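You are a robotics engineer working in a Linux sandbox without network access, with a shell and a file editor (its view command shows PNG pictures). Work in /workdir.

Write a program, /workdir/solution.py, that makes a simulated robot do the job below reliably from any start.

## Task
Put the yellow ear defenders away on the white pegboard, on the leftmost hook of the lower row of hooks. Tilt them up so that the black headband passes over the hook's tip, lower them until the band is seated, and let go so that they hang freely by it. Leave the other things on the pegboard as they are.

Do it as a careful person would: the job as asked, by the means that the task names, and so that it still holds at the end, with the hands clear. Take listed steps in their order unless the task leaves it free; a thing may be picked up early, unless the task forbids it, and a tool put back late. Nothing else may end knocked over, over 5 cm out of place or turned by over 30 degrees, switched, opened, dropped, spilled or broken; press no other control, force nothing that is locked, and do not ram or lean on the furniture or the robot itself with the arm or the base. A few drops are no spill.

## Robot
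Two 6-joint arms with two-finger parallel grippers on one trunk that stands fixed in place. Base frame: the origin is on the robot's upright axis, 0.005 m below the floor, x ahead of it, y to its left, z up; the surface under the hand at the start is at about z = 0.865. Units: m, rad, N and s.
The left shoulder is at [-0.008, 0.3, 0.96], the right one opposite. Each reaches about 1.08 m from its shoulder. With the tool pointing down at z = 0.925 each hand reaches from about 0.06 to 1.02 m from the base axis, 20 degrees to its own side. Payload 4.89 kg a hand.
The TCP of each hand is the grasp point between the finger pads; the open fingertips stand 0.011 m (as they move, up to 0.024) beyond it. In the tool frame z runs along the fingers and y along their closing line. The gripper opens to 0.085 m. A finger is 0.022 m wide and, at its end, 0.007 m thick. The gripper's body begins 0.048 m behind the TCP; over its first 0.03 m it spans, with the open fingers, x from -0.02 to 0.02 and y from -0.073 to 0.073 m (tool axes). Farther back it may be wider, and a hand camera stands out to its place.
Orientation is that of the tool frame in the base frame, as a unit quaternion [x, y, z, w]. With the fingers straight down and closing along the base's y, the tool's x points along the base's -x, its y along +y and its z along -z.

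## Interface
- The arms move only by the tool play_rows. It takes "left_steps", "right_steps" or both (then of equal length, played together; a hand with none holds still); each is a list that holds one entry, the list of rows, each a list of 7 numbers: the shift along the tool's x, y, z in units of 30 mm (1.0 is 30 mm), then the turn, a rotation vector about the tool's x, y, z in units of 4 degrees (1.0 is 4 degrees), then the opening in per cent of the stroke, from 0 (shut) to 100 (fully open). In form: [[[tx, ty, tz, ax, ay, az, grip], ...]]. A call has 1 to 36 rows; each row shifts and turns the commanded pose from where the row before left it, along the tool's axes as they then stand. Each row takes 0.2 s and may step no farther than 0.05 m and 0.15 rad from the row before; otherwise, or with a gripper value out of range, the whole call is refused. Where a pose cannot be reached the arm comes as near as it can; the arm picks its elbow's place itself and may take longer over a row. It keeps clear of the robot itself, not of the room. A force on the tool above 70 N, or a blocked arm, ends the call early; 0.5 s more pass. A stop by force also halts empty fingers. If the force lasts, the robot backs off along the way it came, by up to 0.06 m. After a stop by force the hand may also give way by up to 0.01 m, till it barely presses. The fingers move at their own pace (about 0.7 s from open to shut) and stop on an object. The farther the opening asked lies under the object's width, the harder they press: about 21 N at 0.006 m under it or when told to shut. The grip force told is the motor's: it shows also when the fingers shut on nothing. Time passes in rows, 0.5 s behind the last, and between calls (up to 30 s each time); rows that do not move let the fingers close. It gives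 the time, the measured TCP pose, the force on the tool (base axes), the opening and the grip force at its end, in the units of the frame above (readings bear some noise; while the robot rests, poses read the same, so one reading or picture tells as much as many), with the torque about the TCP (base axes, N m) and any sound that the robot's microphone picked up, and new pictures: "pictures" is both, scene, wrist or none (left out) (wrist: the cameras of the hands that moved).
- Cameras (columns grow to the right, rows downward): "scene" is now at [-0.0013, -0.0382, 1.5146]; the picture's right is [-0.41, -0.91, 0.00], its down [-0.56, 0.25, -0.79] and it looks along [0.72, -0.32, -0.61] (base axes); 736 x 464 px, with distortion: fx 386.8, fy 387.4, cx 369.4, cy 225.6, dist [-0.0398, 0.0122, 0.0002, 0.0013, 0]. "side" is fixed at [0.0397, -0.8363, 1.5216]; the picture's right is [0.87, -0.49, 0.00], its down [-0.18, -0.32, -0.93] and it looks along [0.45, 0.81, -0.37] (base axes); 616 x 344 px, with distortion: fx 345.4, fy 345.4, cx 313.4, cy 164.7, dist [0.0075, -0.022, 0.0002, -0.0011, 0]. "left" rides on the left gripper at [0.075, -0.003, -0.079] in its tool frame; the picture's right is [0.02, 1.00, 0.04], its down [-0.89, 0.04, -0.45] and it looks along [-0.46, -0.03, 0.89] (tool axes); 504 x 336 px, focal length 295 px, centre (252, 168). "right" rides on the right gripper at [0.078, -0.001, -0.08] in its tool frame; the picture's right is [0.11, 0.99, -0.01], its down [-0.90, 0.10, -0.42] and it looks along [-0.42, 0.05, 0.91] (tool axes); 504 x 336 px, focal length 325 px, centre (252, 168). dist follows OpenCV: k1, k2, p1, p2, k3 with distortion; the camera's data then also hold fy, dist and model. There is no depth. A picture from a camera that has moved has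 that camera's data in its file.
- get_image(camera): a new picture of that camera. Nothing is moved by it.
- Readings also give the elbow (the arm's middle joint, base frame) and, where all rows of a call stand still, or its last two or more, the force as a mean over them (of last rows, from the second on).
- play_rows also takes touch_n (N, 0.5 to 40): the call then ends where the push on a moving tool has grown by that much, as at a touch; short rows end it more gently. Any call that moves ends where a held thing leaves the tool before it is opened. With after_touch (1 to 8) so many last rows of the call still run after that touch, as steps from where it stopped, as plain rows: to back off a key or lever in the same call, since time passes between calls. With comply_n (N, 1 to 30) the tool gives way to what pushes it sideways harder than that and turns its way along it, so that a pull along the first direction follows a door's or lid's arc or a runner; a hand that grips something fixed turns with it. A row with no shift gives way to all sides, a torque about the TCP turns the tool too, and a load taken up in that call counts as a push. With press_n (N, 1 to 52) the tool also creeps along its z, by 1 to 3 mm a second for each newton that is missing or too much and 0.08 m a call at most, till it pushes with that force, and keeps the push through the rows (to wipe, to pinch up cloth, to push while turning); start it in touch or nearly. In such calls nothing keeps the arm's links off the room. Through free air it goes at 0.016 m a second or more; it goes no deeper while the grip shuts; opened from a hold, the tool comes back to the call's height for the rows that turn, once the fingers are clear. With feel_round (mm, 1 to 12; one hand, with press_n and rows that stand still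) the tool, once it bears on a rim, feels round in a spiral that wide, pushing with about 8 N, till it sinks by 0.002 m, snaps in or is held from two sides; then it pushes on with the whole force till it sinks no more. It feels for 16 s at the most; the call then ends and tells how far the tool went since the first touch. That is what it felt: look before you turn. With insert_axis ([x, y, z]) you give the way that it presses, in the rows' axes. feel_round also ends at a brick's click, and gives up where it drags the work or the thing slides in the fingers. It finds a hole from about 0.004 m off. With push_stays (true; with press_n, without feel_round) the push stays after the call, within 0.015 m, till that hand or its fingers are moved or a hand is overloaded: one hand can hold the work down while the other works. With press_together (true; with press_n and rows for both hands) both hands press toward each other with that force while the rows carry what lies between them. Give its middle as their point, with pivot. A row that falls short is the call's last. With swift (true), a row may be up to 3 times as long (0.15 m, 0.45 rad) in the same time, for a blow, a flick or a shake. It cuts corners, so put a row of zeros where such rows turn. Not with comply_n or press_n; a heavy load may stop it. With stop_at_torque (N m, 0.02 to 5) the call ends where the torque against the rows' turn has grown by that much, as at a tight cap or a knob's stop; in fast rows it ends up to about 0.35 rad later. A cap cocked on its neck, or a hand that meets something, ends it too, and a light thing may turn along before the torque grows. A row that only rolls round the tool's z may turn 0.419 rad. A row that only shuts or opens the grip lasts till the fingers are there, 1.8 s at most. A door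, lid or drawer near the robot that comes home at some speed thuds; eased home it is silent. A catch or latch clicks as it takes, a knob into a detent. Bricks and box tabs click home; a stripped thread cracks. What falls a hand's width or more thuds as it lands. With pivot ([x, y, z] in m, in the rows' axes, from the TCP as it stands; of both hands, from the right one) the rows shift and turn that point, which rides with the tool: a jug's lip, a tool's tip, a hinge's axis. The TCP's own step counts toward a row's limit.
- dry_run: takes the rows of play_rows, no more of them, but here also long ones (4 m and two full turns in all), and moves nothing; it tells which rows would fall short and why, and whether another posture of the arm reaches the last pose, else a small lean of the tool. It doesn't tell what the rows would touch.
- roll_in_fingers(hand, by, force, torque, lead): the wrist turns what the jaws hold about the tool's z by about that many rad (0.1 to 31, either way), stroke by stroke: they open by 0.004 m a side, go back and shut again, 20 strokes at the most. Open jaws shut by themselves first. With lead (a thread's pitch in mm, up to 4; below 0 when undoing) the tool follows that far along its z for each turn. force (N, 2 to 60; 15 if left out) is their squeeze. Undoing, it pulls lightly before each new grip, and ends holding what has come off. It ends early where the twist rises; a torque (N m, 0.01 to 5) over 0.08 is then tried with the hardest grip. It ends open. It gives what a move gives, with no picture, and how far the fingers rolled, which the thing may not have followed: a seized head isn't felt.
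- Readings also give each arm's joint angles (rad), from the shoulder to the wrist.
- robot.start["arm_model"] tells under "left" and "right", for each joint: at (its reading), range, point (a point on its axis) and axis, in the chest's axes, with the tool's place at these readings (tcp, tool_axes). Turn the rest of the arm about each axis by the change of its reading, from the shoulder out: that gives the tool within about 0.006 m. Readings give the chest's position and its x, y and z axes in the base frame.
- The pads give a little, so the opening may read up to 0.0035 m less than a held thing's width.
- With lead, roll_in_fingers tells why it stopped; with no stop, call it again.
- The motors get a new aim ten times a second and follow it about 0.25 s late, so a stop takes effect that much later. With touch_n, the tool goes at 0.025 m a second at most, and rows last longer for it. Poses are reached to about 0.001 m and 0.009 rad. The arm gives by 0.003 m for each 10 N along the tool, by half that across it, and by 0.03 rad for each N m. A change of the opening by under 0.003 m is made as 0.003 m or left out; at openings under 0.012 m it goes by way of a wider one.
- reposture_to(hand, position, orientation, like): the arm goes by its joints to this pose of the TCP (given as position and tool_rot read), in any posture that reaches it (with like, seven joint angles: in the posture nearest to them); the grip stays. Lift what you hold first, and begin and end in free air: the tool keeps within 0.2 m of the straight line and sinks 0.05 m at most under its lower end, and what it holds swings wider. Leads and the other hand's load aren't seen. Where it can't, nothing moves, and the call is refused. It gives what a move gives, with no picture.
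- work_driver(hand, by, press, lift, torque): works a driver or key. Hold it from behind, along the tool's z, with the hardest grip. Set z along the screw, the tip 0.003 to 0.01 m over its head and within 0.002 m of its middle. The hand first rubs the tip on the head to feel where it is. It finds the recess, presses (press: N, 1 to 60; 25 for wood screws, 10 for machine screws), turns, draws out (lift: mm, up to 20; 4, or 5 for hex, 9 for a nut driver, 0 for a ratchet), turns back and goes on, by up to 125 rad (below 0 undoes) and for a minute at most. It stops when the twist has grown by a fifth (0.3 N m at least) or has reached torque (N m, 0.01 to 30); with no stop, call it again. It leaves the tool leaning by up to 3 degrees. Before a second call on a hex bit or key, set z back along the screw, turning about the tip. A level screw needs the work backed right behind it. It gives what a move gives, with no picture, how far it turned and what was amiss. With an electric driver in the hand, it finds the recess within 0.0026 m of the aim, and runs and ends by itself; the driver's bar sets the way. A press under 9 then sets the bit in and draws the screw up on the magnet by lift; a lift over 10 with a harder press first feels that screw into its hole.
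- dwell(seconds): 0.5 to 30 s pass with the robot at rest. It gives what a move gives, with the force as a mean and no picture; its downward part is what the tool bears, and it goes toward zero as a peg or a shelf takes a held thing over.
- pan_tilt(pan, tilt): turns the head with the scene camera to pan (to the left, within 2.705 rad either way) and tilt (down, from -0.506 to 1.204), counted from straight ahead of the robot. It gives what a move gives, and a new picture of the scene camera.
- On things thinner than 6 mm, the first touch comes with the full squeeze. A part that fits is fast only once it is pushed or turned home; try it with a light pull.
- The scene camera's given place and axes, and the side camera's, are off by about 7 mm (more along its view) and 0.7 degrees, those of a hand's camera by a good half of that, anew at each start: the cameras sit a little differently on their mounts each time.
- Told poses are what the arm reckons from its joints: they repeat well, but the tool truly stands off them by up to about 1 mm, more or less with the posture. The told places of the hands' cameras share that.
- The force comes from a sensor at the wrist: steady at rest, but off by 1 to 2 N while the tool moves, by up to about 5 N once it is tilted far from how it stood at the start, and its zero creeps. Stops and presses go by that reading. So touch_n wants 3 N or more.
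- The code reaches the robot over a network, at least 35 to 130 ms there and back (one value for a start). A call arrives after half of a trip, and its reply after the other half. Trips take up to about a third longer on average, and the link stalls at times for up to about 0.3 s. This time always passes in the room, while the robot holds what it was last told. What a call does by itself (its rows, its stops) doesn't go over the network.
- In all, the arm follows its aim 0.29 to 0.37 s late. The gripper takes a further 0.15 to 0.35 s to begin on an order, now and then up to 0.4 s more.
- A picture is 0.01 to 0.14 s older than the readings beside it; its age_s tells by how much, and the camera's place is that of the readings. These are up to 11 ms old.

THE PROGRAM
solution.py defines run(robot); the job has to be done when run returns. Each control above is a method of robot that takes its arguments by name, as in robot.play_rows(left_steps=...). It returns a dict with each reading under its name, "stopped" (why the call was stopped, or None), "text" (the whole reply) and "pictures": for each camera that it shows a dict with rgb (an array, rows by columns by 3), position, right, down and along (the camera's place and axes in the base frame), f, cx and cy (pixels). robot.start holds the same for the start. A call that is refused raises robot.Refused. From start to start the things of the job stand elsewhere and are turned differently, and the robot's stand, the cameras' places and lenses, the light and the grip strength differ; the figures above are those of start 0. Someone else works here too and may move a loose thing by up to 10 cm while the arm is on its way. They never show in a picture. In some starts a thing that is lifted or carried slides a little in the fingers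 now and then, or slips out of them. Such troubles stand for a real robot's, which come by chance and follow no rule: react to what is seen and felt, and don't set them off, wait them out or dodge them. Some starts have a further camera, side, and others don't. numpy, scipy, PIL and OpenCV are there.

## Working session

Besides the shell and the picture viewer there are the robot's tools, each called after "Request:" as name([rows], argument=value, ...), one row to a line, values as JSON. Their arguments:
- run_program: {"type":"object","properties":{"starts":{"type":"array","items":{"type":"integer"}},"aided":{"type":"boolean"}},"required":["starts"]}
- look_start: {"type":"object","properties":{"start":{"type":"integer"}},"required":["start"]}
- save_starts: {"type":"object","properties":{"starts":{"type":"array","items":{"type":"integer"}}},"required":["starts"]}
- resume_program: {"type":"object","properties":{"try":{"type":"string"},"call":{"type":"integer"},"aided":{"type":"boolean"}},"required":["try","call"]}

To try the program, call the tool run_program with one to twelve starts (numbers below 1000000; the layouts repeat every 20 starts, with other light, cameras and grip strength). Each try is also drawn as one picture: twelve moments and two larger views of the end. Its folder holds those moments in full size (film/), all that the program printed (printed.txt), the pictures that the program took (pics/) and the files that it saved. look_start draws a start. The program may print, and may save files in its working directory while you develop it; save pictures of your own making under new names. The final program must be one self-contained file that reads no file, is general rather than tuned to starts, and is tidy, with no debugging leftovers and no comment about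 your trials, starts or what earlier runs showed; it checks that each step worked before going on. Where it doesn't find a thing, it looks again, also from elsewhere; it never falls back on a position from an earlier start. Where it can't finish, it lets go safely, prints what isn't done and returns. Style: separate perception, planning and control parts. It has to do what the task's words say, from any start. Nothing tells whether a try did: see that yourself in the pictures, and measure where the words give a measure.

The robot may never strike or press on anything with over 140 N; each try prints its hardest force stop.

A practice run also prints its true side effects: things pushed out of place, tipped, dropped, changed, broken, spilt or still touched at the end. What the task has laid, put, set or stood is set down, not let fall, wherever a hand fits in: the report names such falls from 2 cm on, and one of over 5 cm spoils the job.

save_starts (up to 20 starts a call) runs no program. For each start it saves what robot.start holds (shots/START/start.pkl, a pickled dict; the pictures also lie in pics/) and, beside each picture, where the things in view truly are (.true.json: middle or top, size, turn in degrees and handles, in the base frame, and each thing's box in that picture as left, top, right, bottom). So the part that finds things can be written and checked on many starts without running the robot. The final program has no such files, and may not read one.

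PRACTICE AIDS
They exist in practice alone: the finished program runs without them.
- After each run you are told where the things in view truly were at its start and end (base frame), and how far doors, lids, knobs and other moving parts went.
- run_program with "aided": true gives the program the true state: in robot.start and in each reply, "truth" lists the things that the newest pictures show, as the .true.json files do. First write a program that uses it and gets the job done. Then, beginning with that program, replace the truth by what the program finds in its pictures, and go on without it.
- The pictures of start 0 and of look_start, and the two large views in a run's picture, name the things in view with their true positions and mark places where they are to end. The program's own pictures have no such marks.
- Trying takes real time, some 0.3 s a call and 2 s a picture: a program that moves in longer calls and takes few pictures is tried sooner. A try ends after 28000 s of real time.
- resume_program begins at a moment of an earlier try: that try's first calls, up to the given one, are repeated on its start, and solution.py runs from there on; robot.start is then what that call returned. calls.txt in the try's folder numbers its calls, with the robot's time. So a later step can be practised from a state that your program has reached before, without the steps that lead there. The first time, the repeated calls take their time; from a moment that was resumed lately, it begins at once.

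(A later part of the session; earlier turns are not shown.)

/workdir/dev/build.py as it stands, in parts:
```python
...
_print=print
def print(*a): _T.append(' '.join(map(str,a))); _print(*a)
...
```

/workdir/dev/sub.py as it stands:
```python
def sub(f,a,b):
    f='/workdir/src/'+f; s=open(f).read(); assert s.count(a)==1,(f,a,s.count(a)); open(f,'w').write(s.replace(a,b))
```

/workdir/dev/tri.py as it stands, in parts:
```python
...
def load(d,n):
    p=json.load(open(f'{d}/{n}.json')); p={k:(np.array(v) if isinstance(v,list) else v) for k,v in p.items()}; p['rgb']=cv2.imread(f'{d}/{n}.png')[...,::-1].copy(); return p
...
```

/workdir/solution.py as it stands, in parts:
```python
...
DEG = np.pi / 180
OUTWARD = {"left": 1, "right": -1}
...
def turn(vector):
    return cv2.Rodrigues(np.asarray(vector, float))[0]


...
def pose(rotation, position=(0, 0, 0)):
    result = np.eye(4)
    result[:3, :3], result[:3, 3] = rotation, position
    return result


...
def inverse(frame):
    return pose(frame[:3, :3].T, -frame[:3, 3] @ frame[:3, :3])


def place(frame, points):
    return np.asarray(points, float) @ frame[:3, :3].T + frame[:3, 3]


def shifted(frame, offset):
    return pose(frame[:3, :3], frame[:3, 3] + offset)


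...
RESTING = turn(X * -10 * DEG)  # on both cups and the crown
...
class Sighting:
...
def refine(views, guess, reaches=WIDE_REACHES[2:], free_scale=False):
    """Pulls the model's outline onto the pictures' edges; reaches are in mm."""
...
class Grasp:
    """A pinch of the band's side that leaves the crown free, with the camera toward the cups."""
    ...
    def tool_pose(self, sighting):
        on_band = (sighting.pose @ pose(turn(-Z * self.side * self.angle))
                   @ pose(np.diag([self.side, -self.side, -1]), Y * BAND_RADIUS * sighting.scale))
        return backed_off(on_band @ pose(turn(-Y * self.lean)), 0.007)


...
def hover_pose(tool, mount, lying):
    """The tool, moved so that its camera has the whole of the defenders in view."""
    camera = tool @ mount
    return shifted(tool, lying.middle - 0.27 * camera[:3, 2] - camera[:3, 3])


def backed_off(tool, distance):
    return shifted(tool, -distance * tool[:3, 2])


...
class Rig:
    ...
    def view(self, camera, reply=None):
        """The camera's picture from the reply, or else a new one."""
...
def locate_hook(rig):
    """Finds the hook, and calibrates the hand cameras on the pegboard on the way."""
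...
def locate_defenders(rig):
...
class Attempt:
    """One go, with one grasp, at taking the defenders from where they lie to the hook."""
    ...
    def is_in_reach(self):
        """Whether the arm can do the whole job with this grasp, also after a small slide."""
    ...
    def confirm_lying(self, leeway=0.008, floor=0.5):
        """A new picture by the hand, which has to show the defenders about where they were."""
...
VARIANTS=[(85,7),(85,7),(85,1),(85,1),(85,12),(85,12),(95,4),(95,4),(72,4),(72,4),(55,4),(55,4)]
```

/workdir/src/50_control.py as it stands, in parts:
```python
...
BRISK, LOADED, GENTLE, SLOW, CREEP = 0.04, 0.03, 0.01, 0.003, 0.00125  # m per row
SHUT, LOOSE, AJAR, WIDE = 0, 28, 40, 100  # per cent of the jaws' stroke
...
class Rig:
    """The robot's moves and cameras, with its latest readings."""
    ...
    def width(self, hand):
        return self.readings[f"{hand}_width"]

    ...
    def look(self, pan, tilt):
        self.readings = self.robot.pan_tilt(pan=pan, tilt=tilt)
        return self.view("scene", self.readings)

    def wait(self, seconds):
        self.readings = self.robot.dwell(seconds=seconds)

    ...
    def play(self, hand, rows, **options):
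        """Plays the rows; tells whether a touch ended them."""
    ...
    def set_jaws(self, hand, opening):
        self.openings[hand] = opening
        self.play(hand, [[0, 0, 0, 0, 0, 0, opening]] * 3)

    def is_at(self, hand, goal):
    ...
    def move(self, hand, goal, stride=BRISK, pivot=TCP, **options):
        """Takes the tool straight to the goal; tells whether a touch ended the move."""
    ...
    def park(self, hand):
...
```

```bash
cd /workdir && cat src/30_def* src/35_search*; cat dev/sub.py dev/stat.py; ls runs
```

```text
# --------------------------------------------------------------------------
# Perception: the ear defenders
# --------------------------------------------------------------------------
# Their frame lies at the centre of the band's arc, with y toward its crown
# and x from cup to cup. Sizes are nominal: a common scale is fitted.

BLACK, YELLOW = 1, 2
BAND_RADIUS, BAND_HALF_WIDTH, BAND_HALF_THICKNESS = 0.053, 0.0165, 0.0036
CUP_DROP, CUP_HALF_WIDTH = 0.084, 0.041
MIDDLE = np.array([0, -0.04, 0])
RESTING = turn(X * -10 * DEG)  # on both cups and the crown
WIDE_REACHES = 24, 18, 12, 9, 6, 4, 3, 2


def defender_parts():
    """Colour and corners of convex parts: two cushions and shells, then the band."""
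    oval = np.linspace(0, 2 * np.pi, 32, endpoint=False)
    rings = {BLACK: [(13.2, 38.2, 34.1), (15.8, 46.9, 39.6), (19.1, 49.4, 41.2), (27.7, 49, 40)],
             YELLOW: [(27.7, 49, 40), (31.9, 49.8, 40.7), (48.9, 44.1, 36.8),
                      (54.6, 38.5, 30.4), (61.7, 22.2, 17.1), (62.8, 5, 5)]}
    parts = [(colour, np.array([(side * x, long * np.cos(a), wide * np.sin(a))
                                for x, long, wide in rings[colour] for a in oval]) / 1000
              - CUP_DROP * Y) for side in (-1, 1) for colour in rings]
    angles = np.array([*range(10, 110, 10), 106, 111, 114])
    angles = np.concatenate([-angles[::-1], [0], angles])
    taper = np.interp(abs(angles), [95, 106, 114], [1, 0.92, 0.45])
    profile = [(sy * y, sz * z) for y, z in ((1, 0.75), (0.45, 1)) for sy in (-1, 1) for sz in (-1, 1)]
    cuts = [np.array([(0, BAND_RADIUS + y * BAND_HALF_THICKNESS, z * BAND_HALF_WIDTH * width)
                      for y, z in profile]) @ turn(Z * angle * DEG)
            for angle, width in zip(angles, taper)]
    return parts + [(BLACK, np.vstack(pair)) for pair in zip(cuts, cuts[1:])]


PARTS = defender_parts()
SURFACE = np.vstack([corners for _, corners in PARTS])


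@dataclass
class Sighting:
    pose: np.ndarray
    scale: float = 1.0
    quality: float = 0.0  # share of the outline that the pictures confirm

    @property
    def middle(self):
        return place(self.pose, MIDDLE * self.scale)

    @property
    def surface(self):
        return place(self.pose, SURFACE * self.scale)

    def moved(self, frame):
        return Sighting(frame @ self.pose, self.scale, self.quality)


def centred(axes, middle):
    """Pose of the defenders with these axes and their middle at this point."""
    return pose(axes, middle - axes @ MIDDLE)


def gripper_parts(opening):
    """Corners of convex parts that enclose the fingers and the palm, in the tool frame."""
    tip, gap = 0.024 - 0.013 * (opening / 0.085) ** 2, opening / 2
    cuts = [(tip, 0.012, gap, gap + 0.009), (tip - 0.036, 0.012, gap, gap + 0.014),
            (tip - 0.045, 0.02, gap, gap + 0.018), (-0.06, 0.02, 0, gap + 0.04),
            (-0.14, 0.04, 0, 0.05)]
    return [np.array([(sign * half, side * y, z) for z, half, *span in pair
                      for y in span for sign in (-1, 1)])
            for pair in zip(cuts, cuts[1:]) for side in (-1, 1)]


def hide_gripper(view, tool, opening):
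    for corners in gripper_parts(opening):
        points = place(tool, corners)
        if ((points - view.eye) @ view.pose[:3, 2]).min() > 0.02:
            fill_hull(view.hidden, view.project(points), 255)


def render(view, sighting):
    """The picture of colour labels, and each part's colour and rim in 3D and in pixels."""
    eye = place(inverse(sighting.pose), view.eye) / sighting.scale
    cups = sorted(PARTS[:4], key=lambda part: -abs(part[1][:, 0] - eye[0]).min())
    labels, rims = np.zeros_like(view.hidden), []
    for colour, corners in cups + PARTS[4:] if eye[1] > -0.03 else PARTS[4:] + cups:
        pixels = view.project(place(sighting.pose, corners * sighting.scale))
        hull = fill_hull(labels, pixels, colour)
        rims.append((colour, corners[hull], pixels[hull]))
    return labels, rims


def outline(view, sighting):
    """Model points on the visible outline, their pixels, normals and colours on both sides."""
    labels, rims = render(view, sighting)
    ends = [np.column_stack([corners, pixels]) for _, corners, pixels in rims]
    starts = np.vstack(ends)
    edges = np.vstack([np.roll(rim, -1, axis=0) for rim in ends]) - starts
    colours = np.concatenate([np.full(len(corners), colour) for colour, corners, _ in rims])
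    lengths = np.linalg.norm(edges[:, 3:], axis=1)
    counts = np.where(lengths > 1.5, np.minimum(lengths // 10 + 1, 8), 0).astype(int)
    which = np.repeat(np.arange(len(edges)), counts)
    along = (np.arange(len(which)) - (np.cumsum(counts) - counts)[which] + 0.5) / counts[which]
    points, pixels = np.split(starts[which] + along[:, None] * edges[which], [3], axis=1)
    normals = edges[which, :2:-1] * [1, -1] / lengths[which, None]

    def beside(image, distance):
        column, row = np.clip(np.round(pixels + distance * normals), 0, view.size - 1).astype(int).T
        return image[row, column]

    inside, outside = beside(labels, -1.5), beside(labels, 2)
    visible = ((inside == colours[which]) & (outside != inside) & view.shows(pixels, 4)
               & (beside(view.hidden, -3) == 0) & (beside(view.hidden, 3) == 0))
    return [values[visible] for values in (points, pixels, normals, inside, outside)]


def match_outline(view, sighting, reach):
    """Searches across the outline, up to reach (m), for edges of the right colours."""
    points, pixels, normals, inside, outside = outline(view, sighting)
    if not len(points):
        return None
    zoom = view.f / np.linalg.norm(place(sighting.pose, points) - view.eye, axis=1)
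    span = np.maximum(reach * zoom, 2.5)[:, None]
    offsets = np.arange(-np.ceil(span.max()) - 1, np.ceil(span.max()) + 1.1, 0.5)
    across = pixels[:, None] + offsets[:, None] * normals[:, None]
    darkness, yellowness = sample(view.darkness, across), sample(view.yellowness, across)
    profile = np.where((inside == BLACK)[:, None], darkness,
                       np.where((outside == BLACK)[:, None], -darkness, yellowness))
    offsets = offsets[2:-2]
    fall = (profile[:, :-4] - profile[:, 4:]) * (abs(offsets) <= span)
    best = (fall * np.exp(-0.5 * (offsets / span) ** 2)).argmax(axis=1)
    strength = np.clip((fall[np.arange(len(best)), best] - 0.1) / 0.3, 0, 1)
    noise = np.maximum(1.0, 0.0007 * zoom)
    return points, pixels + offsets[best, None] * normals, normals / noise[:, None], strength


def refine(views, guess, reaches=WIDE_REACHES[2:], free_scale=False):
    """Pulls the model's outline onto the pictures' edges; reaches are in mm."""
    def changed(x):
        return Sighting(nudged(guess.pose, x), guess.scale + x[6])

    def misses(sighting):
        return np.concatenate([
            ((view.project(place(sighting.pose, points * sighting.scale)) - edge) * normals).sum(axis=1)
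            for view, (points, edge, normals, _) in matches])

    def residuals(x):
        miss = misses(changed(x)) / softness
        robust = np.sign(miss) * np.sqrt(np.log1p(miss ** 2)) * strength
        return np.concatenate([robust, x / spread])

    spread = np.array([0.01] * 3 + [0.15] * 3 + [0.02 if free_scale else 1e-6])
    for reach in reaches:
        matches = [(view, match_outline(view, guess, reach / 1000)) for view in views]
        matches = [(view, match) for view, match in matches if match]
        if sum(len(match[0]) for _, match in matches) < 30:
            return Sighting(guess.pose, guess.scale)
        strength, softness = np.concatenate([match[3] for _, match in matches]), reach / 2
        guess = changed(least_squares(residuals, np.zeros(7), x_scale=spread, max_nfev=8).x)
    guess.quality = float(np.mean((abs(misses(guess)) < 1.5) * strength))
    return guess


def close_up(view, target, size=150, resolution=0.003):
    """The view as if the camera were turned to the target and zoomed to a set resolution."""
    along = unit(target - view.eye)
    right = unit(np.cross(view.pose[:3, 1], along))
    down = np.cross(along, right)
    rows, columns = (np.indices((size, size))[..., None] - size / 2) * resolution
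    return View(view.camera, dict(
        rgb=sample(view.rgb, view.project(target + columns * right + rows * down)),
        position=view.eye, right=right, down=down, along=along,
        f=np.linalg.norm(target - view.eye) / resolution, cx=size / 2, cy=size / 2))


def edge_field(darkness, yellowness, faint):
    """Both images' gradients, evened out to unit length unless they are faint."""
    gradients = (np.dstack(np.gradient(blur(np.float32(image), 1))) for image in (darkness, yellowness))
    return np.dstack([g / np.sqrt((g ** 2).sum(axis=2, keepdims=True) + faint ** 2) for g in gradients])


def match_shapes(view, guesses):
    """Slides each guess level across the picture; returns the best likeness and its sighting."""
    edges = edge_field(view.darkness, view.yellowness, 0.25)

    def match(guess):
        labels = render(view, guess)[0]
        x, y, width, height = cv2.boundingRect(cv2.dilate(labels, np.ones((5, 5))))
        patch = labels[y:y + height, x:x + width]
        pattern = edge_field(patch == BLACK, patch == YELLOW, 0.25)
        _, best, _, corner = cv2.minMaxLoc(cv2.matchTemplate(edges, pattern, cv2.TM_CCORR))
        offset = view.onto(pose(np.eye(3), guess.middle), view.project(guess.middle) + corner - [x, y])
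        return best / (pattern ** 2).sum(), Sighting(shifted(guess.pose, [*offset[0], 0]))

    return max(map(match, guesses), key=lambda found: found[0])


def best_of(sightings, floor=0.6):
    """The best of the sightings that the pictures bear out, or None."""
    return max((s for s in sightings if s.quality > floor), key=lambda s: s.quality, default=None)


def find_resting(view, level):
    """Searches the whole picture for the defenders at rest on a top of about this height."""
    plane = pose(np.eye(3), Z * (level + 0.033))
    step = view.f / 4
    spots = np.mgrid[step / 2:view.size[0]:step, step / 2:view.size[1]:step].reshape(2, -1).T
    points = view.onto(plane, spots[view.rays(spots)[:, 2] < -0.5])
    middles = [place(plane, [*point, 0]) for point in points if np.linalg.norm(point) < 1.1]
    attitudes = [turn(Z * yaw * DEG) @ RESTING for yaw in range(0, 360, 12)]
    matches = [match_shapes(close_up(view, middle), [Sighting(centred(axes, middle)) for axes in attitudes])
               for middle in middles]
    matches.sort(key=lambda found: -found[0])
    return best_of(refine([view], guess) for _, guess in matches[:4])


def find_swung(views, last, pivot):
    """Finds the defenders where they were, or else swung about the pivot frame's y axis."""
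    again = refine(views, last)
    if again.quality > 0.8:
        return again
    swings = (nudged(pivot, [0, 0, 0, 0, angle * DEG, 0]) @ inverse(pivot) for angle in range(-99, 100, 9))
    return best_of([again, *(refine(views, last.moved(swing)) for swing in swings)])


def sub(f,a,b):
    f='/workdir/src/'+f; s=open(f).read(); assert s.count(a)==1,(f,a,s.count(a)); open(f,'w').write(s.replace(a,b))
import sys,glob,re,pickle,numpy as np
np.set_printoptions(suppress=True,precision=1,linewidth=200)
num=lambda s:np.array([float(x) for x in re.findall(r'-?\d+\.?\d*',s)])
for d in sorted(sum((glob.glob(f'/workdir/runs/{a}_*') for a in sys.argv[1:]),[])):
    T=open(d+'/trace.txt').read().split('\n'); L=pickle.load(open(d+'/log.pkl','rb'))
    g=lambda p:[num(l[len(p):]) for l in T if l.startswith(p) and len(num(l[len(p):]))]
    H=[t for t in L[0][2].get('truth',[]) if 'hook' in t['name']]
    he=g('hook top')[-1]-(np.array(H[0]['top'])*1000 if H else 0)
    hk=[num(l) for l in T if re.match(r'hook \d',l)][-1]; c=g('calibrate')[-1]
    cr=g('crown')
    print(d.split('_start')[1],'hook',he,int(hk[0]),int(hk[2]),'tie',c[0],'res',c[1],'q',min([x[0] for x in g('confirm')]),min([x[0] for x in g('hold')]+[9]),'swing',max([abs(x[4]) for x in g('hold')]+[0]),'seat',cr and cr[-2][:3],'end',cr and cr[-1][[0,1,2,5]],cr and cr[-1][6])
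002_start1
003_start0
004_start4
004_start8
005_start1
005_start2
005_start3
005_start5
005_start6
005_start7
006_start2
006_start9
007_start10
007_start11
007_start12
007_start13
007_start14
007_start15
007_start16
007_start17
007_start18
007_start19
007_start20
007_start21
008_start14
009_start14
010_start14
011_start10
011_start12
011_start13
011_start15
012_start0
012_start2
013_start2
```

```bash
cd /workdir/dev && python - <<'E'
from sub import sub
sub('50_control.py','''        self.openings[hand] = opening
        self.play(hand, [[0, 0, 0, 0, 0, 0, opening]] * 3)
''','''        self.openings[hand] = opening
        self.readings = self.robot.play_rows(**{f"{hand}_steps": [[[0, 0, 0, 0, 0, 0, opening]] * 3]})
''')
E
cat > hold.py <<'E'

def _run(robot):
    rig=Rig(robot); h='left'
    for x in OUTWARD: rig.park(x)
    def ear(cam):
        E=[x for x in robot.get_image(camera=cam)['truth'] if 'ear' in x['name']]; return E[0] if E else ear('scene')
    def tool(cam,th,dep):
        E=ear(cam); R=turn(Z*E['yaw']*DEG)@RESTING; ly=Sighting(pose(R,E['handles'][0]-0.0535*R[:,1]))
        return backed_off(Grasp(h,-1,th*DEG,0).tool_pose(ly),dep/1000-0.007)
    rig.look(0,0.85)
    for th,dep in VARIANTS:
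        T=tool('scene',th,dep); rig.openings[h]=AJAR
        for _ in range(3):
            rig.move(h,backed_off(T,0.09)); T=tool(h,th,dep)
        rig.move(h,T,touch_n=6); rig.set_jaws(h,SHUT); o=[round(rig.width(h)*1000,1),rig.readings['left_grasp_force']]
        def rec():
            E=ear(h); o.append((E['tilt'],int(round(place(inverse(rig.tool(h)),E['centre'])[2]*1000)),round(rig.width(h)*1000,1)))
        try:
            rig.move(h,shifted(T,0.12*Z),LOADED); rec(); rig.wait(4); rec(); rig.wait(8); rec()
            rig.move(h,T,touch_n=4)
        except Setback: o.append('slip'); rig.wait(1)
        _print(th,dep,*o); rig.set_jaws(h,AJAR); rig.move(h,backed_off(T,0.12),0.02)
E
cd .. && python dev/build.py && echo "VARIANTS=[(85,7),(85,7),(85,0),(85,0),(95,7),(95,0),(85,3),(85,-4),(85,7),(85,7)]" >> solution.py && cat dev/hold.py >> solution.py; grep -n "hold\|Setback\|plan" runs/012_start2/trace.txt | head -60
```

```text
35:plan Grasp(hand='left', side=-1, angle=1.4835298641951802, lean=0.0)
49:Setback: the ear defenders slipped out of the fingers.
60:plan Grasp(hand='left', side=-1, angle=1.4835298641951802, lean=0.0)
79:hold 0.942 [-0.3  0.7 -6. ] [24.5 -5.4  1.1]
83:hold 0.962 [-0.4 -1.4 -0.5] [-0.2 -0.   0. ]
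87:hold 0.937 [-0.   0.9  0.4] [ 0.4 -0.1  0.1]
91:hold 0.912 [-0.   0.1  0. ] [-0.  -0.1 -0. ]
93:Setback: test seated.
110:plan Grasp(hand='right', side=1, angle=1.4835298641951802, lean=0.0)
129:hold 0.953 [  0.8   4.6 -13.6] [32.2  7.4 -0.5]
130:Setback: the ear defenders have swung too far in the fingers.
155:plan Grasp(hand='right', side=1, angle=1.4835298641951802, lean=0.0)
174:hold 0.941 [1.5 0.4 5.1] [5.2 0.5 0.5]
178:hold 0.957 [ 0.4 -0.3 -0. ] [-0.  0. -0.]
182:hold 0.954 [-0.1  0.4  0.9] [ 0.2 -0.3  0.3]
186:hold 0.936 [-0.2  0.1 -0. ] [ 0.3 -0.3 -0.4]
188:Setback: test seated.
195:Setback: the ear defenders slipped out of the fingers.
208:plan Grasp(hand='right', side=1, angle=1.4835298641951802, lean=0.0)
227:hold 0.933 [ 1.2  1.7 -1.6] [ 3.6  0.4 -0.4]
231:hold 0.944 [ 0.5 -0.3 -0.1] [ 0.2 -0.2 -0.4]
235:hold 0.946 [-0.   0.2  0.5] [ 0.2 -0.2  0.2]
239:hold 0.943 [-0.1 -0.   0.5] [-0.1 -0.1 -0.2]
241:Setback: test seated.
246:Setback: the ear defenders slipped out of the fingers.
259:plan Grasp(hand='right', side=1, angle=1.4835298641951802, lean=0.0)
278:hold 0.935 [ 1.3  1.9 -5.5] [26.4  5.  -1.6]
279:Setback: the ear defenders have swung too far in the fingers.
296:plan Grasp(hand='right', side=1, angle=1.4835298641951802, lean=0.0)
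315:hold 0.887 [ 0.6  0.8 -1.2] [5.7 0.2 0.6]
319:hold 0.965 [ 1.3 -0.5 -0.6] [ 0.1 -0.  -0.5]
323:hold 0.948 [-0.7  0.3  0.8] [ 0.1 -0.3  0.3]
327:hold 0.93 [0.3 0.1 0.1] [ 0.2 -0.1 -0.6]
329:Setback: test seated.
348:plan Grasp(hand='left', side=1, angle=1.4835298641951802, lean=0.0)
367:hold 0.952 [ 1.2  2.7 -9.2] [32.9  7.   0.1]
368:Setback: the ear defenders have swung too far in the fingers.
385:plan Grasp(hand='left', side=1, angle=1.4835298641951802, lean=0.0)
404:hold 0.94 [ 0.8 -0.1 -1. ] [2.6 0.6 0.8]
408:hold 0.942 [-0.1 -0.3  2. ] [0.3 0.2 0.1]
412:hold 0.954 [-0.3  0.4  1.5] [ 0.9 -0.5  0.8]
416:hold 0.95 [ 0.5  0.  -0.3] [-0.3  0.2 -0.2]
```

Request:
run_program(starts=[2,0], aided=true)

```text
start 2: the program ran to its end; ended at 346 s after 185 calls; force stops 0; side effects: none; picture: runs/014_start2/film.png
truly, at the start (base frame, m): ear defenders middle [0.347, 0.013, 0.911], turned 135.0 degrees; bottom left pegboard hook top [0.935, 0.036, 1.332], turned -88.0 degrees
truly, at the end (base frame, m): ear defenders middle [0.294, -0.048, 0.911], turned 150.0 degrees; bottom left pegboard hook top [0.935, 0.036, 1.332], turned -88.0 degrees; 13 mm spanner middle [0.531, -0.189, 0.873], turned 48.0 degrees; sanding block middle [0.502, -0.36, 0.885], turned 85.0 degrees; middle bench drawer middle [0.407, -0.342, 0.739], slid to 0.0 (shut 0.0, open 0.36); right bench drawer middle [0.39, 0.107, 0.739], slid to 0.0 (shut 0.0, open 0.36); wooden putty spatula middle [0.597, 0.105, 0.871], turned 89.0 degrees; copper pipe middle [0.668, 0.037, 0.88], turned 103.0 degrees; flux brush middle [0.561, 0.18, 0.873], turned 48.0 degrees
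truly, parts that move: right bench drawer slides from 0 (shut) to 360 (open) mm: 0 at the start, 0 to 0 on the way, 0 at the end; middle bench drawer slides from 0 (shut) to 360 (open) mm: 0 at the start, 0 to 0 on the way, 0 at the end; parts scale tare button slides from 0 (shut) to 2 (open) mm: -0 at the start, -0 to -0 on the way, -0 at the end
85 7 10.6 37.6 (0, -1, 10.6) (0, -1, 10.6) (0, -1, 10.6)
85 7 10.6 38.0 (0, 0, 10.6) (0, -1, 10.6) (0, 0, 10.6)
85 0 9.9 37.7 (0, -8, 10.6) (0, -7, 10.6) (0, -7, 10.6)
85 0 9.9 38.0 (29, 25, 11.2) (29, 25, 11.2) (29, 25, 11.2)
95 7 10.6 38.2 (1, -1, 9.9) (1, 0, 9.9) (1, 0, 9.9)
95 0 9.9 37.5 (1, -6, 9.9) (1, -6, 9.9) (1, -6, 9.9)
85 3 10.6 38.0 (0, -5, 10.6) (0, -5, 10.6) (0, -5, 10.6)
85 -4 9.9 38.1 (28, 21, 11.2) (28, 20, 11.2) (28, 20, 11.2)
85 7 10.6 38.0 (30, 27, 11.2) (29, 27, 11.2) (30, 26, 11.2)
85 7 10.6 37.6 (1, -1, 10.6) (1, 0, 10.6) (1, 0, 10.6)

start 0: the program ran to its end; ended at 277 s after 165 calls; force stops 0; side effects: none; picture: runs/014_start0/film.png
truly, at the start (base frame, m): ear defenders middle [0.392, -0.265, 0.906], turned -14.0 degrees; bottom left pegboard hook top [0.918, 0.017, 1.327], turned -90.0 degrees
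truly, at the end (base frame, m): ear defenders middle [0.266, -0.113, 0.906], turned 3.0 degrees; bottom left pegboard hook top [0.918, 0.017, 1.327], turned -90.0 degrees; 13 mm spanner middle [0.515, -0.142, 0.868], turned 87.0 degrees; flux brush middle [0.508, 0.099, 0.868], turned 116.0 degrees; right bench drawer middle [0.377, 0.113, 0.734], slid to 0.0 (shut 0.0, open 0.36); middle bench drawer middle [0.373, -0.336, 0.734], slid to 0.0 (shut 0.0, open 0.36)
truly, parts that move: middle bench drawer slides from 0 (shut) to 360 (open) mm: 0 at the start, 0 to 0 on the way, 0 at the end; right bench drawer slides from 0 (shut) to 360 (open) mm: 0 at the start, 0 to 0 on the way, 0 at the end
85 7 10.4 21.3 slip
85 7 10.4 20.8 slip
85 0 10.4 21.0 (6, -4, 10.4) (6, -3, 10.4) (6, -3, 10.4)
85 0 10.0 21.0 (32, 24, 11.6) (32, 25, 11.6) (32, 25, 11.6)
95 7 10.4 20.4 slip
95 0 10.0 21.1 (7, -2, 10.0) (7, -1, 10.0) (7, -1, 10.0)
85 3 10.4 20.8 (2, -3, 10.4) (2, -3, 10.4) (2, -2, 10.4)
85 -4 10.0 21.1 (2, -6, 10.4) (2, -5, 10.4) (2, -5, 10.4)
85 7 10.4 20.9 slip
85 7 10.4 21.2 (7, 5, 10.4) (7, 5, 10.4) (7, 5, 10.4)
```

```bash
cd /workdir && grep -n "play_rows" runs/014_start0/trace.txt | cut -c1-200 | head -50; echo; grep -A14 "^plan" runs/012_start0/trace.txt | grep play_rows | cut -c1-200 | head -20
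```

```text
2:  [2] play_rows 3.4 left 13 [0.3297, 0.5999, 1.3812] F[-0.7, -1.0, -0.3] w0.0852 
4:  [4] play_rows 6.2 right 10 [0.3298, -0.6002, 1.38] F[0.3, 0.0, -0.4] w0.0852 
7:  [7] play_rows 13.9 left 23 [0.3538, -0.1955, 0.9855] F[-0.9, -0.3, -0.1] w0.034 
9:  [9] play_rows 15.8 left 1 [0.3538, -0.1955, 0.986] F[-0.9, 0.0, -0.1] w0.034 
11:  [11] play_rows 16.8 left 1 [0.3557, -0.1953, 0.9862] F[-1.0, -0.2, -0.3] w0.034 
13:  [13] play_rows 21.2 left 3 [0.3517, -0.2105, 0.8971] F[-1.0, -0.5, 0.4] w0.034 
14:  [14] play_rows 23.1 left 3 [0.351, -0.2105, 0.8971] F[-0.6, -1.4, 0.8] w0.0104 
15:  [15] play_rows 24.6 left 5 [0.3507, -0.2109, 1.0059] F[-1.0, -0.7, 0.2] w0.0 stopped in row 5 (left hand): the held thing left the tool; the comman
17:  [17] play_rows 27.9 left 3 [0.3508, -0.211, 1.006] F[-0.9, -0.5, -0.4] w0.034 
18:  [18] play_rows 29.0 left 2 [0.3567, -0.1908, 1.0155] F[-0.8, -0.6, -0.4] w0.034 
20:  [20] play_rows 30.0 left 1 [0.3545, -0.1887, 0.9859] F[-0.8, -0.5, 0.2] w0.034 
22:  [22] play_rows 31.0 left 1 [0.3542, -0.19, 0.9861] F[-0.6, -0.5, 0.5] w0.034 
24:  [24] play_rows 32.0 left 1 [0.354, -0.1899, 0.9862] F[-0.4, -0.4, 0.0] w0.034 
26:  [26] play_rows 36.4 left 3 [0.3515, -0.2048, 0.8977] F[-0.8, -0.4, 0.2] w0.034 
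27:  [27] play_rows 38.3 left 3 [0.3516, -0.2047, 0.8977] F[-0.9, -0.1, 0.0] w0.0104 
28:  [28] play_rows 39.9 left 4 [0.3503, -0.204, 1.0175] F[-0.6, -0.2, -0.3] w0.0 stopped in row 4 (left hand): the held thing left the tool; the comman
30:  [30] play_rows 43.4 left 3 [0.3503, -0.2041, 1.0175] F[-0.8, 0.1, -0.3] w0.034 
31:  [31] play_rows 44.5 left 2 [0.3557, -0.1847, 1.0154] F[-0.7, -0.3, 0.4] w0.034 
33:  [33] play_rows 45.9 left 3 [0.2777, -0.1124, 0.9799] F[-0.4, -0.3, -0.1] w0.034 
35:  [35] play_rows 46.9 left 1 [0.2787, -0.1135, 0.9791] F[-0.6, -0.4, -0.1] w0.034 
37:  [37] play_rows 47.9 left 1 [0.2786, -0.1135, 0.9793] F[-0.7, -0.4, 0.3] w0.034 
39:  [39] play_rows 52.4 left 3 [0.2753, -0.1279, 0.8903] F[-0.8, 0.0, 0.5] w0.034 
40:  [40] play_rows 54.1 left 3 [0.2753, -0.1278, 0.8905] F[-0.9, 0.1, 0.8] w0.0104 
41:  [41] play_rows 55.7 left 4 [0.276, -0.1281, 1.0107] F[-0.7, -0.6, -2.8] w0.0104 
47:  [47] play_rows 74.5 left 4 [0.2758, -0.1288, 0.8979] F[-0.7, -0.7, -2.1] w0.0104 stopped in row 4 (left hand): the force on the tool changed by as much
48:  [48] play_rows 76.5 left 3 [0.2759, -0.1289, 0.8983] F[-0.9, -0.6, -0.1] w0.0344 
49:  [49] play_rows 78.4 left 6 [0.2793, -0.1075, 1.0085] F[-0.9, -0.5, -0.4] w0.0344 
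51:  [51] play_rows 79.4 left 1 [0.2768, -0.1105, 0.9787] F[-0.5, -0.3, 0.3] w0.0344 
53:  [53] play_rows 80.4 left 1 [0.2778, -0.1108, 0.9789] F[-0.9, -0.1, 0.3] w0.0344 
55:  [55] play_rows 81.4 left 1 [0.2768, -0.1112, 0.9795] F[-0.8, -0.2, -0.1] w0.0344 
57:  [57] play_rows 85.8 left 3 [0.275, -0.126, 0.8902] F[-1.0, -0.5, 1.0] w0.0344 
58:  [58] play_rows 87.7 left 3 [0.2749, -0.126, 0.8906] F[-1.3, -0.7, 1.9] w0.01 
59:  [59] play_rows 89.2 left 4 [0.275, -0.127, 1.0105] F[-1.5, -0.8, -1.8] w0.0116 
65:  [65] play_rows 106.0 left 4 [0.2753, -0.1268, 0.9481] F[-1.0, -0.5, -2.4] w0.0112 stopped in row 3 (left hand): the force on the tool changed by as much
66:  [66] play_rows 108.0 left 3 [0.2754, -0.1268, 0.9481] F[-0.5, -0.2, -0.3] w0.0336 
67:  [67] play_rows 109.5 left 4 [0.2776, -0.1054, 1.0085] F[-0.6, -0.1, -0.5] w0.0336 
69:  [69] play_rows 110.7 left 2 [0.2787, -0.0941, 0.9885] F[-1.0, -0.6, 0.4] w0.0336 
71:  [71] play_rows 111.7 left 1 [0.2789, -0.0942, 0.9874] F[-0.8, -0.3, 0.4] w0.0336 
73:  [73] play_rows 112.6 left 1 [0.2788, -0.093, 0.9876] F[-1.2, -0.6, 0.2] w0.0336 
75:  [75] play_rows 117.0 left 3 [0.2766, -0.1091, 0.8989] F[-0.8, -0.1, 0.6] w0.0336 
76:  [76] play_rows 118.9 left 3 [0.2765, -0.1092, 0.8988] F[-1.5, -0.1, 0.4] w0.0104 
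77:  [77] play_rows 120.6 left 5 [0.2765, -0.1094, 1.0191] F[-0.9, -0.2, 0.2] w0.0 stopped in row 5 (left hand): the held thing left the tool; the comman
79:  [79] play_rows 124.1 left 3 [0.2765, -0.1094, 1.0191] F[-0.9, 0.0, -0.1] w0.034 
80:  [80] play_rows 125.3 left 2 [0.279, -0.0886, 1.0177] F[-0.8, -0.7, 0.0] w0.034 
82:  [82] play_rows 126.4 left 2 [0.216, -0.0722, 0.9805] F[-0.4, -0.2, 0.3] w0.034 
84:  [84] play_rows 127.4 left 1 [0.2161, -0.0711, 0.9803] F[-0.5, -0.2, 0.3] w0.034 
86:  [86] play_rows 128.4 left 1 [0.2152, -0.072, 0.9804] F[-0.8, -0.2, 0.7] w0.034 
88:  [88] play_rows 132.8 left 3 [0.2153, -0.0872, 0.8925] F[-0.9, 0.3, 0.7] w0.034 
89:  [89] play_rows 134.7 left 3 [0.2152, -0.0873, 0.8925] F[-1.8, 0.0, 0.6] w0.01 
90:  [90] play_rows 136.2 left 4 [0.2151, -0.0869, 1.0122] F[-1.0, -0.2, -2.7] w0.01 

  [30] play_rows 46.3 left 24 [0.3732, -0.2759, 1.0692] F[-0.6, -0.2, 0.3] w0.0852 
  [32] play_rows 48.6 left 4 [0.3579, -0.1943, 0.9846] F[-0.4, -0.7, 0.4] w0.034 
  [34] play_rows 53.3 left 3 [0.3521, -0.2087, 0.8923] F[-0.9, -0.4, 0.8] w0.034 
  [36] play_rows 55.4 left 3 [0.3521, -0.2087, 0.8923] F[-1.0, -0.3, 1.2] w0.01 
  [37] play_rows 57.1 left 5 [0.3526, -0.209, 1.0126] F[-0.5, -0.7, -2.4] w0.0104 
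  [38] play_rows 60.8 left 15 [0.4396, -0.1472, 1.0198] F[-0.4, -0.4, -2.1] w0.0104 
  [39] play_rows 64.8 left 16 [0.7085, 0.0719, 1.3186] F[-2.1, 1.5, -3.6] w0.0104 
  [59] play_rows 114.1 left 24 [0.3778, -0.2714, 1.0731] F[-0.8, 0.0, -0.2] w0.0852 
  [61] play_rows 116.8 left 5 [0.3593, -0.1911, 0.9821] F[-0.8, -0.3, 0.6] w0.0344 
  [63] play_rows 121.4 left 3 [0.3571, -0.2061, 0.8934] F[-0.6, -0.4, 0.6] w0.0344 
  [65] play_rows 123.3 left 3 [0.3571, -0.2061, 0.8934] F[-0.8, -0.7, 0.3] w0.0104 
  [66] play_rows 125.1 left 5 [0.3564, -0.2051, 1.0132] F[-1.0, -0.2, -2.9] w0.0104 
  [67] play_rows 128.8 left 15 [0.4407, -0.1479, 1.0214] F[-0.9, -0.2, -2.5] w0.0104 
  [68] play_rows 132.7 left 16 [0.7074, 0.0689, 1.317] F[-2.3, 1.6, -3.2] w0.0104 
  [97] play_rows 202.1 right 12 [0.4116, -0.2635, 1.0724] F[0.2, -0.2, 0.2] w0.0852 
  [99] play_rows 204.4 right 4 [0.465, -0.2156, 0.9852] F[1.2, 0.0, -0.1] w0.0336 
  [101] play_rows 209.1 right 3 [0.4608, -0.2305, 0.892] F[1.0, -0.5, -0.5] w0.0336 
  [103] play_rows 211.2 right 3 [0.4608, -0.2304, 0.892] F[0.5, 0.1, 0.4] w0.01 
  [104] play_rows 212.8 right 4 [0.4608, -0.2303, 1.0119] F[0.6, -0.3, -2.7] w0.0104 
  [105] play_rows 216.5 right 15 [0.4422, -0.254, 1.0209] F[0.4, 0.8, -2.2] w0.0104 
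```

View /workdir/runs/014_start0/film.png

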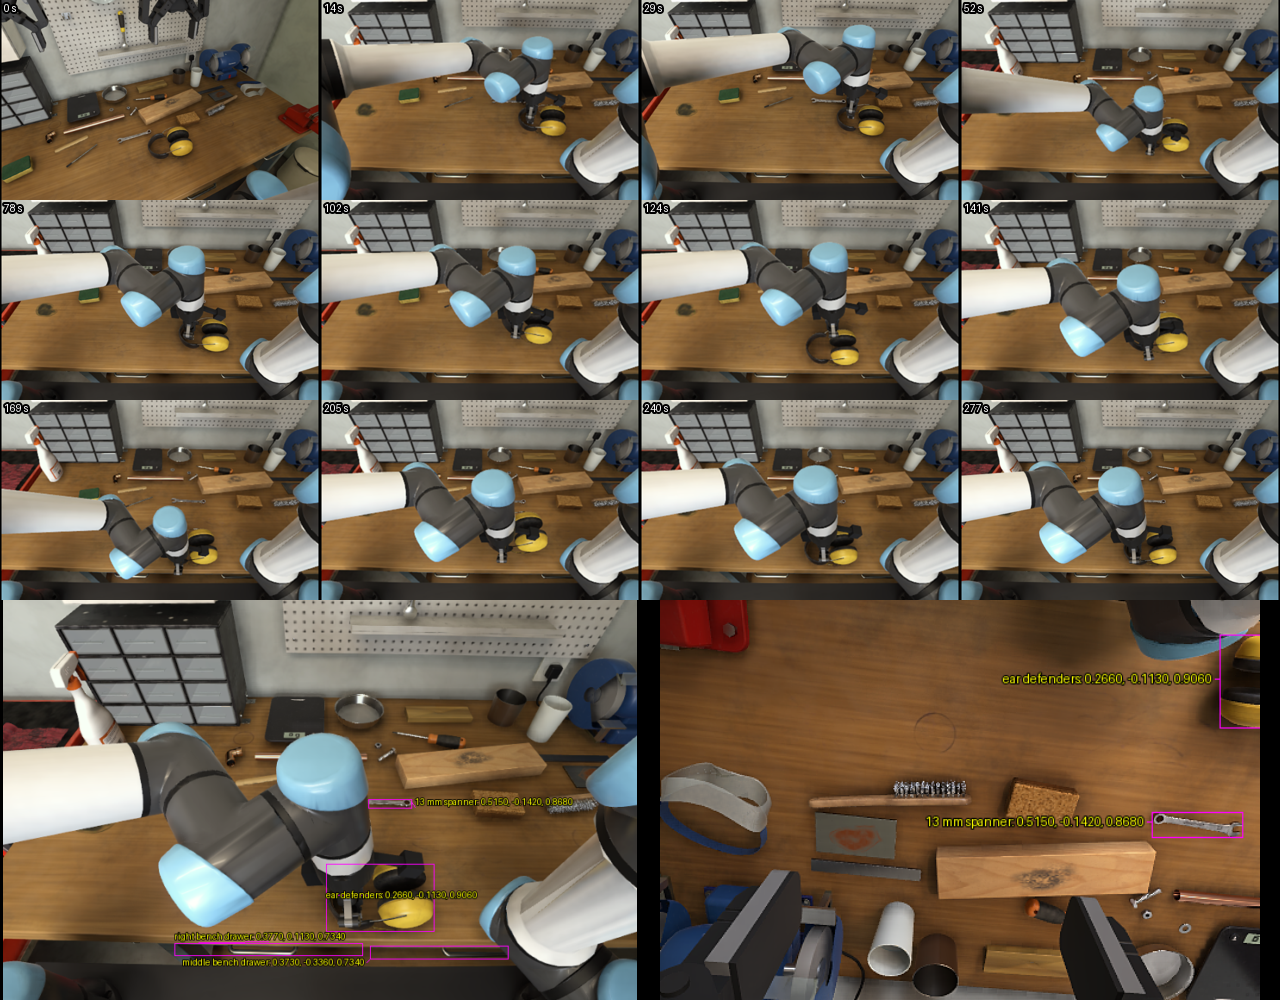

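```bash
cd /workdir && python - <<'E'
import pickle,numpy as np
from scipy.spatial.transform import Rotation as R
for d in ['runs/014_start2','runs/014_start0']:
    L=pickle.load(open(d+'/log.pkl','rb'))
    for n,k,o in L:
        if n=='dwell' and k['seconds'] in (8,1):
            M=R.from_quat(o['left_tool_rot']).as_matrix()
            print(k['seconds'],np.round(np.array(o['left_contact_force'])@M,2),np.round(np.array(o['left_moment'])@M,3),o['left_width'])
E
cat > dev/cup.py <<'E'

@dataclass
class CupGrasp:
    hand: str
    side: int
    y: float
    z: float
    flip: int = 1
    def tool_pose(self, s):
        return s.pose @ pose(np.column_stack([self.flip*Y, self.flip*X, -Z]), np.array([self.side*0.038, self.y, 0])*s.scale + self.z*Z)

def _run(robot):
    rig=Rig(robot)
    for x in OUTWARD: rig.park(x)
    hook=locate_hook(rig)
    def ear(cam):
        E=[x for x in robot.get_image(camera=cam)['truth'] if 'ear' in x['name']]; return E[0] if E else ear('scene')
    for y,z,flip in VARIANTS:
        lying=locate_defenders(rig)
        for h,side in ('left',-1),('right',1),('left',1),('right',-1):
            g=CupGrasp(h,side,y/1000,z/1000,flip); a=Attempt(rig,hook,lying,g)
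            if a.is_in_reach(): break
        try:
            rig.move(h, hover_pose(a.grasp_pose, rig.mounts[h], a.lying), pivot=a.held.middle)
            far, a.lying = a.confirm_lying(leeway=0.05, floor=0.6)
            rig.openings[h]=70
            rig.move(h, backed_off(a.grasp_pose, 0.12), LOADED)
            near,_=a.confirm_lying()
            a.lying = refine([far, near], a.lying, free_scale=True); T=a.grasp_pose
            t=rig.move(h,T,touch_n=6); o=[h,side,t,np.round(place(inverse(T),rig.tool(h)[:3,3])*1000,1)]
            rig.view(h); rig.view('scene')
            rig.set_jaws(h,SHUT); o+=[round(rig.width(h)*1000,1),rig.readings[h+'_grasp_force'],round(a.lying.scale,3)]
        except Setback as e:
            _print('pick',e); rig.move(h,shifted(rig.tool(h),0.1*Z)); rig.park(h); continue
        def rec():
            E=ear(h); o.append((E['tilt'],int(round(place(inverse(rig.tool(h)),E['centre'])[2]*1000)),round(rig.width(h)*1000,1)))
        try:
            rec(); rig.move(h,shifted(T,0.12*Z),LOADED); rec(); rig.wait(8); rec()
            rig.move(h,T,touch_n=4)
        except Setback: o.append('slip'); rig.wait(1)
        _print(y,z,*o); rig.set_jaws(h,70); rig.move(h,backed_off(T,0.12),0.02); rig.park(h)
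E
python dev/build.py && echo "VARIANTS=[(-78,10,1),(-78,5,-1),(-84,5,1),(-72,5,-1),(-78,0,1),(-65,5,1)]" >> solution.py && cat dev/cup.py >> solution.py
```

```text
8 [0.26 0.76 2.47] [-0.027 -0.246 -0.001] 0.0106
8 [0.13 0.19 2.16] [-0.112 -0.224 -0.007] 0.0106
8 [0.03 1.   2.73] [ 0.022 -0.193 -0.003] 0.0106
8 [0.09 0.06 2.35] [-0.126 -0.204 -0.02 ] 0.0112
8 [0.36 0.22 2.71] [-0.062 -0.238 -0.016] 0.0099
8 [0.12 0.66 2.57] [-0.017 -0.2   -0.027] 0.0099
8 [0.13 0.64 2.25] [-0.039 -0.202 -0.024] 0.0106
8 [0.75 1.19 2.14] [ 0.007 -0.291 -0.015] 0.0112
8 [0.29 0.89 2.37] [-0.015 -0.23  -0.009] 0.0112
8 [0.36 1.   1.98] [ 0.017 -0.242 -0.015] 0.0106
1 [0.77 0.57 0.43] [ 0.063 -0.096  0.002] 0.0
1 [0.07 0.39 0.31] [ 0.052 -0.006 -0.001] 0.0
8 [0.38 1.18 2.89] [ 0.004 -0.226 -0.026] 0.0104
8 [0.22 0.6  2.57] [-0.074 -0.198 -0.02 ] 0.0116
1 [0.22 1.09 0.06] [ 0.133 -0.003 -0.007] 0.0
8 [-0.14  0.67  2.83] [-0.048 -0.183 -0.022] 0.01
8 [0.04 0.99 2.54] [-0.033 -0.198 -0.004] 0.0104
8 [-0.55  1.56  2.  ] [ 0.056 -0.114 -0.018] 0.0104
1 [-0.39  1.33  0.32] [ 0.156  0.062 -0.005] 0.0
8 [-0.6   1.33  2.52] [ 0.019 -0.111 -0.016] 0.0104
```

Request:
run_program(starts=[0,2], aided=true)

```text
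start 0: the program ran to its end; ended at 292 s after 144 calls; force stops 0; side effects: none; picture: runs/015_start0/film.png
truly, at the start (base frame, m): ear defenders middle [0.392, -0.265, 0.906], turned -14.0 degrees; bottom left pegboard hook top [0.918, 0.017, 1.327], turned -90.0 degrees
truly, at the end (base frame, m): ear defenders middle [0.431, -0.22, 0.906], turned -16.0 degrees; bottom left pegboard hook top [0.918, 0.017, 1.327], turned -90.0 degrees
truly, parts that move: parts scale tare button slides from 0 (shut) to 2 (open) mm: -0 at the start, -0 to -0 on the way, -0 at the end; top right small parts cabinet drawer slides from 0 (shut) to 125 (open) mm: 0 at the start, 0 to 0 on the way, 0 at the end; second right small parts cabinet drawer slides from 0 (shut) to 125 (open) mm: 0 at the start, 0 to 0 on the way, 0 at the end; first aid cabinet door turns from 0 (shut) to 105 (open) degrees: 0 at the start, 0 to 0 on the way, 0 at the end; top middle small parts cabinet drawer slides from 0 (shut) to 125 (open) mm: 0 at the start, 0 to 0 on the way, 0 at the end; third right small parts cabinet drawer slides from 0 (shut) to 125 (open) mm: 0 at the start, 0 to 0 on the way, 0 at the end; second middle small parts cabinet drawer slides from 0 (shut) to 125 (open) mm: 0 at the start, 0 to 0 on the way, 0 at the end; bottom right small parts cabinet drawer slides from 0 (shut) to 125 (open) mm: 0 at the start, 0 to 0 on the way, 0 at the end
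-78 10 right -1 False [-0.7 -0.  -0.8] 0.0 16.8 1.009 (0, -12, 0.0) (0, 105, 0.0) (0, 105, 0.0)
-78 5 left -1 True [  0.6  -0.8 -12.1] 50.8 20.5 1.004 (0, 6, 50.8) (1, 6, 50.8) (1, 6, 50.8)
-84 5 right -1 True [  0.1   0.5 -13.6] 51.2 20.8 1.003 (0, 9, 51.2) (0, 9, 51.2) (0, 10, 51.2)
-72 5 left -1 True [  1.2  -0.9 -14.3] 50.8 21.3 1.019 (0, 5, 50.8) (0, 5, 50.8) (0, 5, 50.8)
-78 0 right -1 True [  0.6   0.1 -19.3] 50.8 20.2 1.009 (0, 8, 50.8) (1, 9, 50.8) (1, 8, 50.8)
-65 5 right -1 True [ -0.4   0.1 -13. ] 50.8 21.1 1.006 (0, 7, 50.8) (1, 7, 50.8) (1, 7, 50.8)

start 2: the program ran to its end; ended at 286 s after 137 calls; force stops 0; side effects: none; picture: runs/015_start2/film.png
truly, at the start (base frame, m): ear defenders middle [0.347, 0.013, 0.911], turned 135.0 degrees; bottom left pegboard hook top [0.935, 0.036, 1.332], turned -88.0 degrees
truly, at the end (base frame, m): ear defenders middle [0.374, 0.016, 0.911], turned 133.0 degrees; bottom left pegboard hook top [0.935, 0.036, 1.332], turned -88.0 degrees
truly, parts that move: parts scale tare button slides from 0 (shut) to 2 (open) mm: -0 at the start, -0 to -0 on the way, -0 at the end; top right small parts cabinet drawer slides from 0 (shut) to 125 (open) mm: 0 at the start, 0 to 0 on the way, 0 at the end; second right small parts cabinet drawer slides from 0 (shut) to 125 (open) mm: 0 at the start, 0 to 0 on the way, 0 at the end; first aid cabinet door turns from 0 (shut) to 105 (open) degrees: 0 at the start, 0 to 0 on the way, 0 at the end; top middle small parts cabinet drawer slides from 0 (shut) to 125 (open) mm: 0 at the start, 0 to 0 on the way, 0 at the end; third right small parts cabinet drawer slides from 0 (shut) to 125 (open) mm: 0 at the start, 0 to 0 on the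 way, 0 at the end; second middle small parts cabinet drawer slides from 0 (shut) to 125 (open) mm: 0 at the start, 0 to 0 on the way, 0 at the end; bottom right small parts cabinet drawer slides from 0 (shut) to 125 (open) mm: 0 at the start, 0 to 0 on the way, 0 at the end
-78 10 right -1 False [-0.  -0.4 -0.2] 50.8 37.6 1.002 (0, 6, 50.8) (0, 10, 50.8) (0, 11, 50.8)
-78 5 left -1 True [ 0.5 -0.6 -7.4] 50.8 37.2 1.012 (0, 6, 50.8) slip
-84 5 right -1 True [-0.5 -0.3 -5.7] 50.8 37.8 1.005 (0, 6, 50.8) slip
-72 5 left -1 True [ 0.5  0.1 -4.5] 50.8 37.7 1.005 (0, 5, 50.8) (1, 6, 50.8) (1, 6, 50.8)
-78 0 right -1 True [ -0.6   0.7 -10.9] 50.8 37.4 1.004 (0, 7, 50.8) (0, 6, 50.8) (0, 6, 50.8)
-65 5 right -1 True [-0.2  0.1 -5.6] 50.8 37.3 1.008 (0, 5, 50.8) (4, 12, 52.8) (4, 12, 52.8)
```

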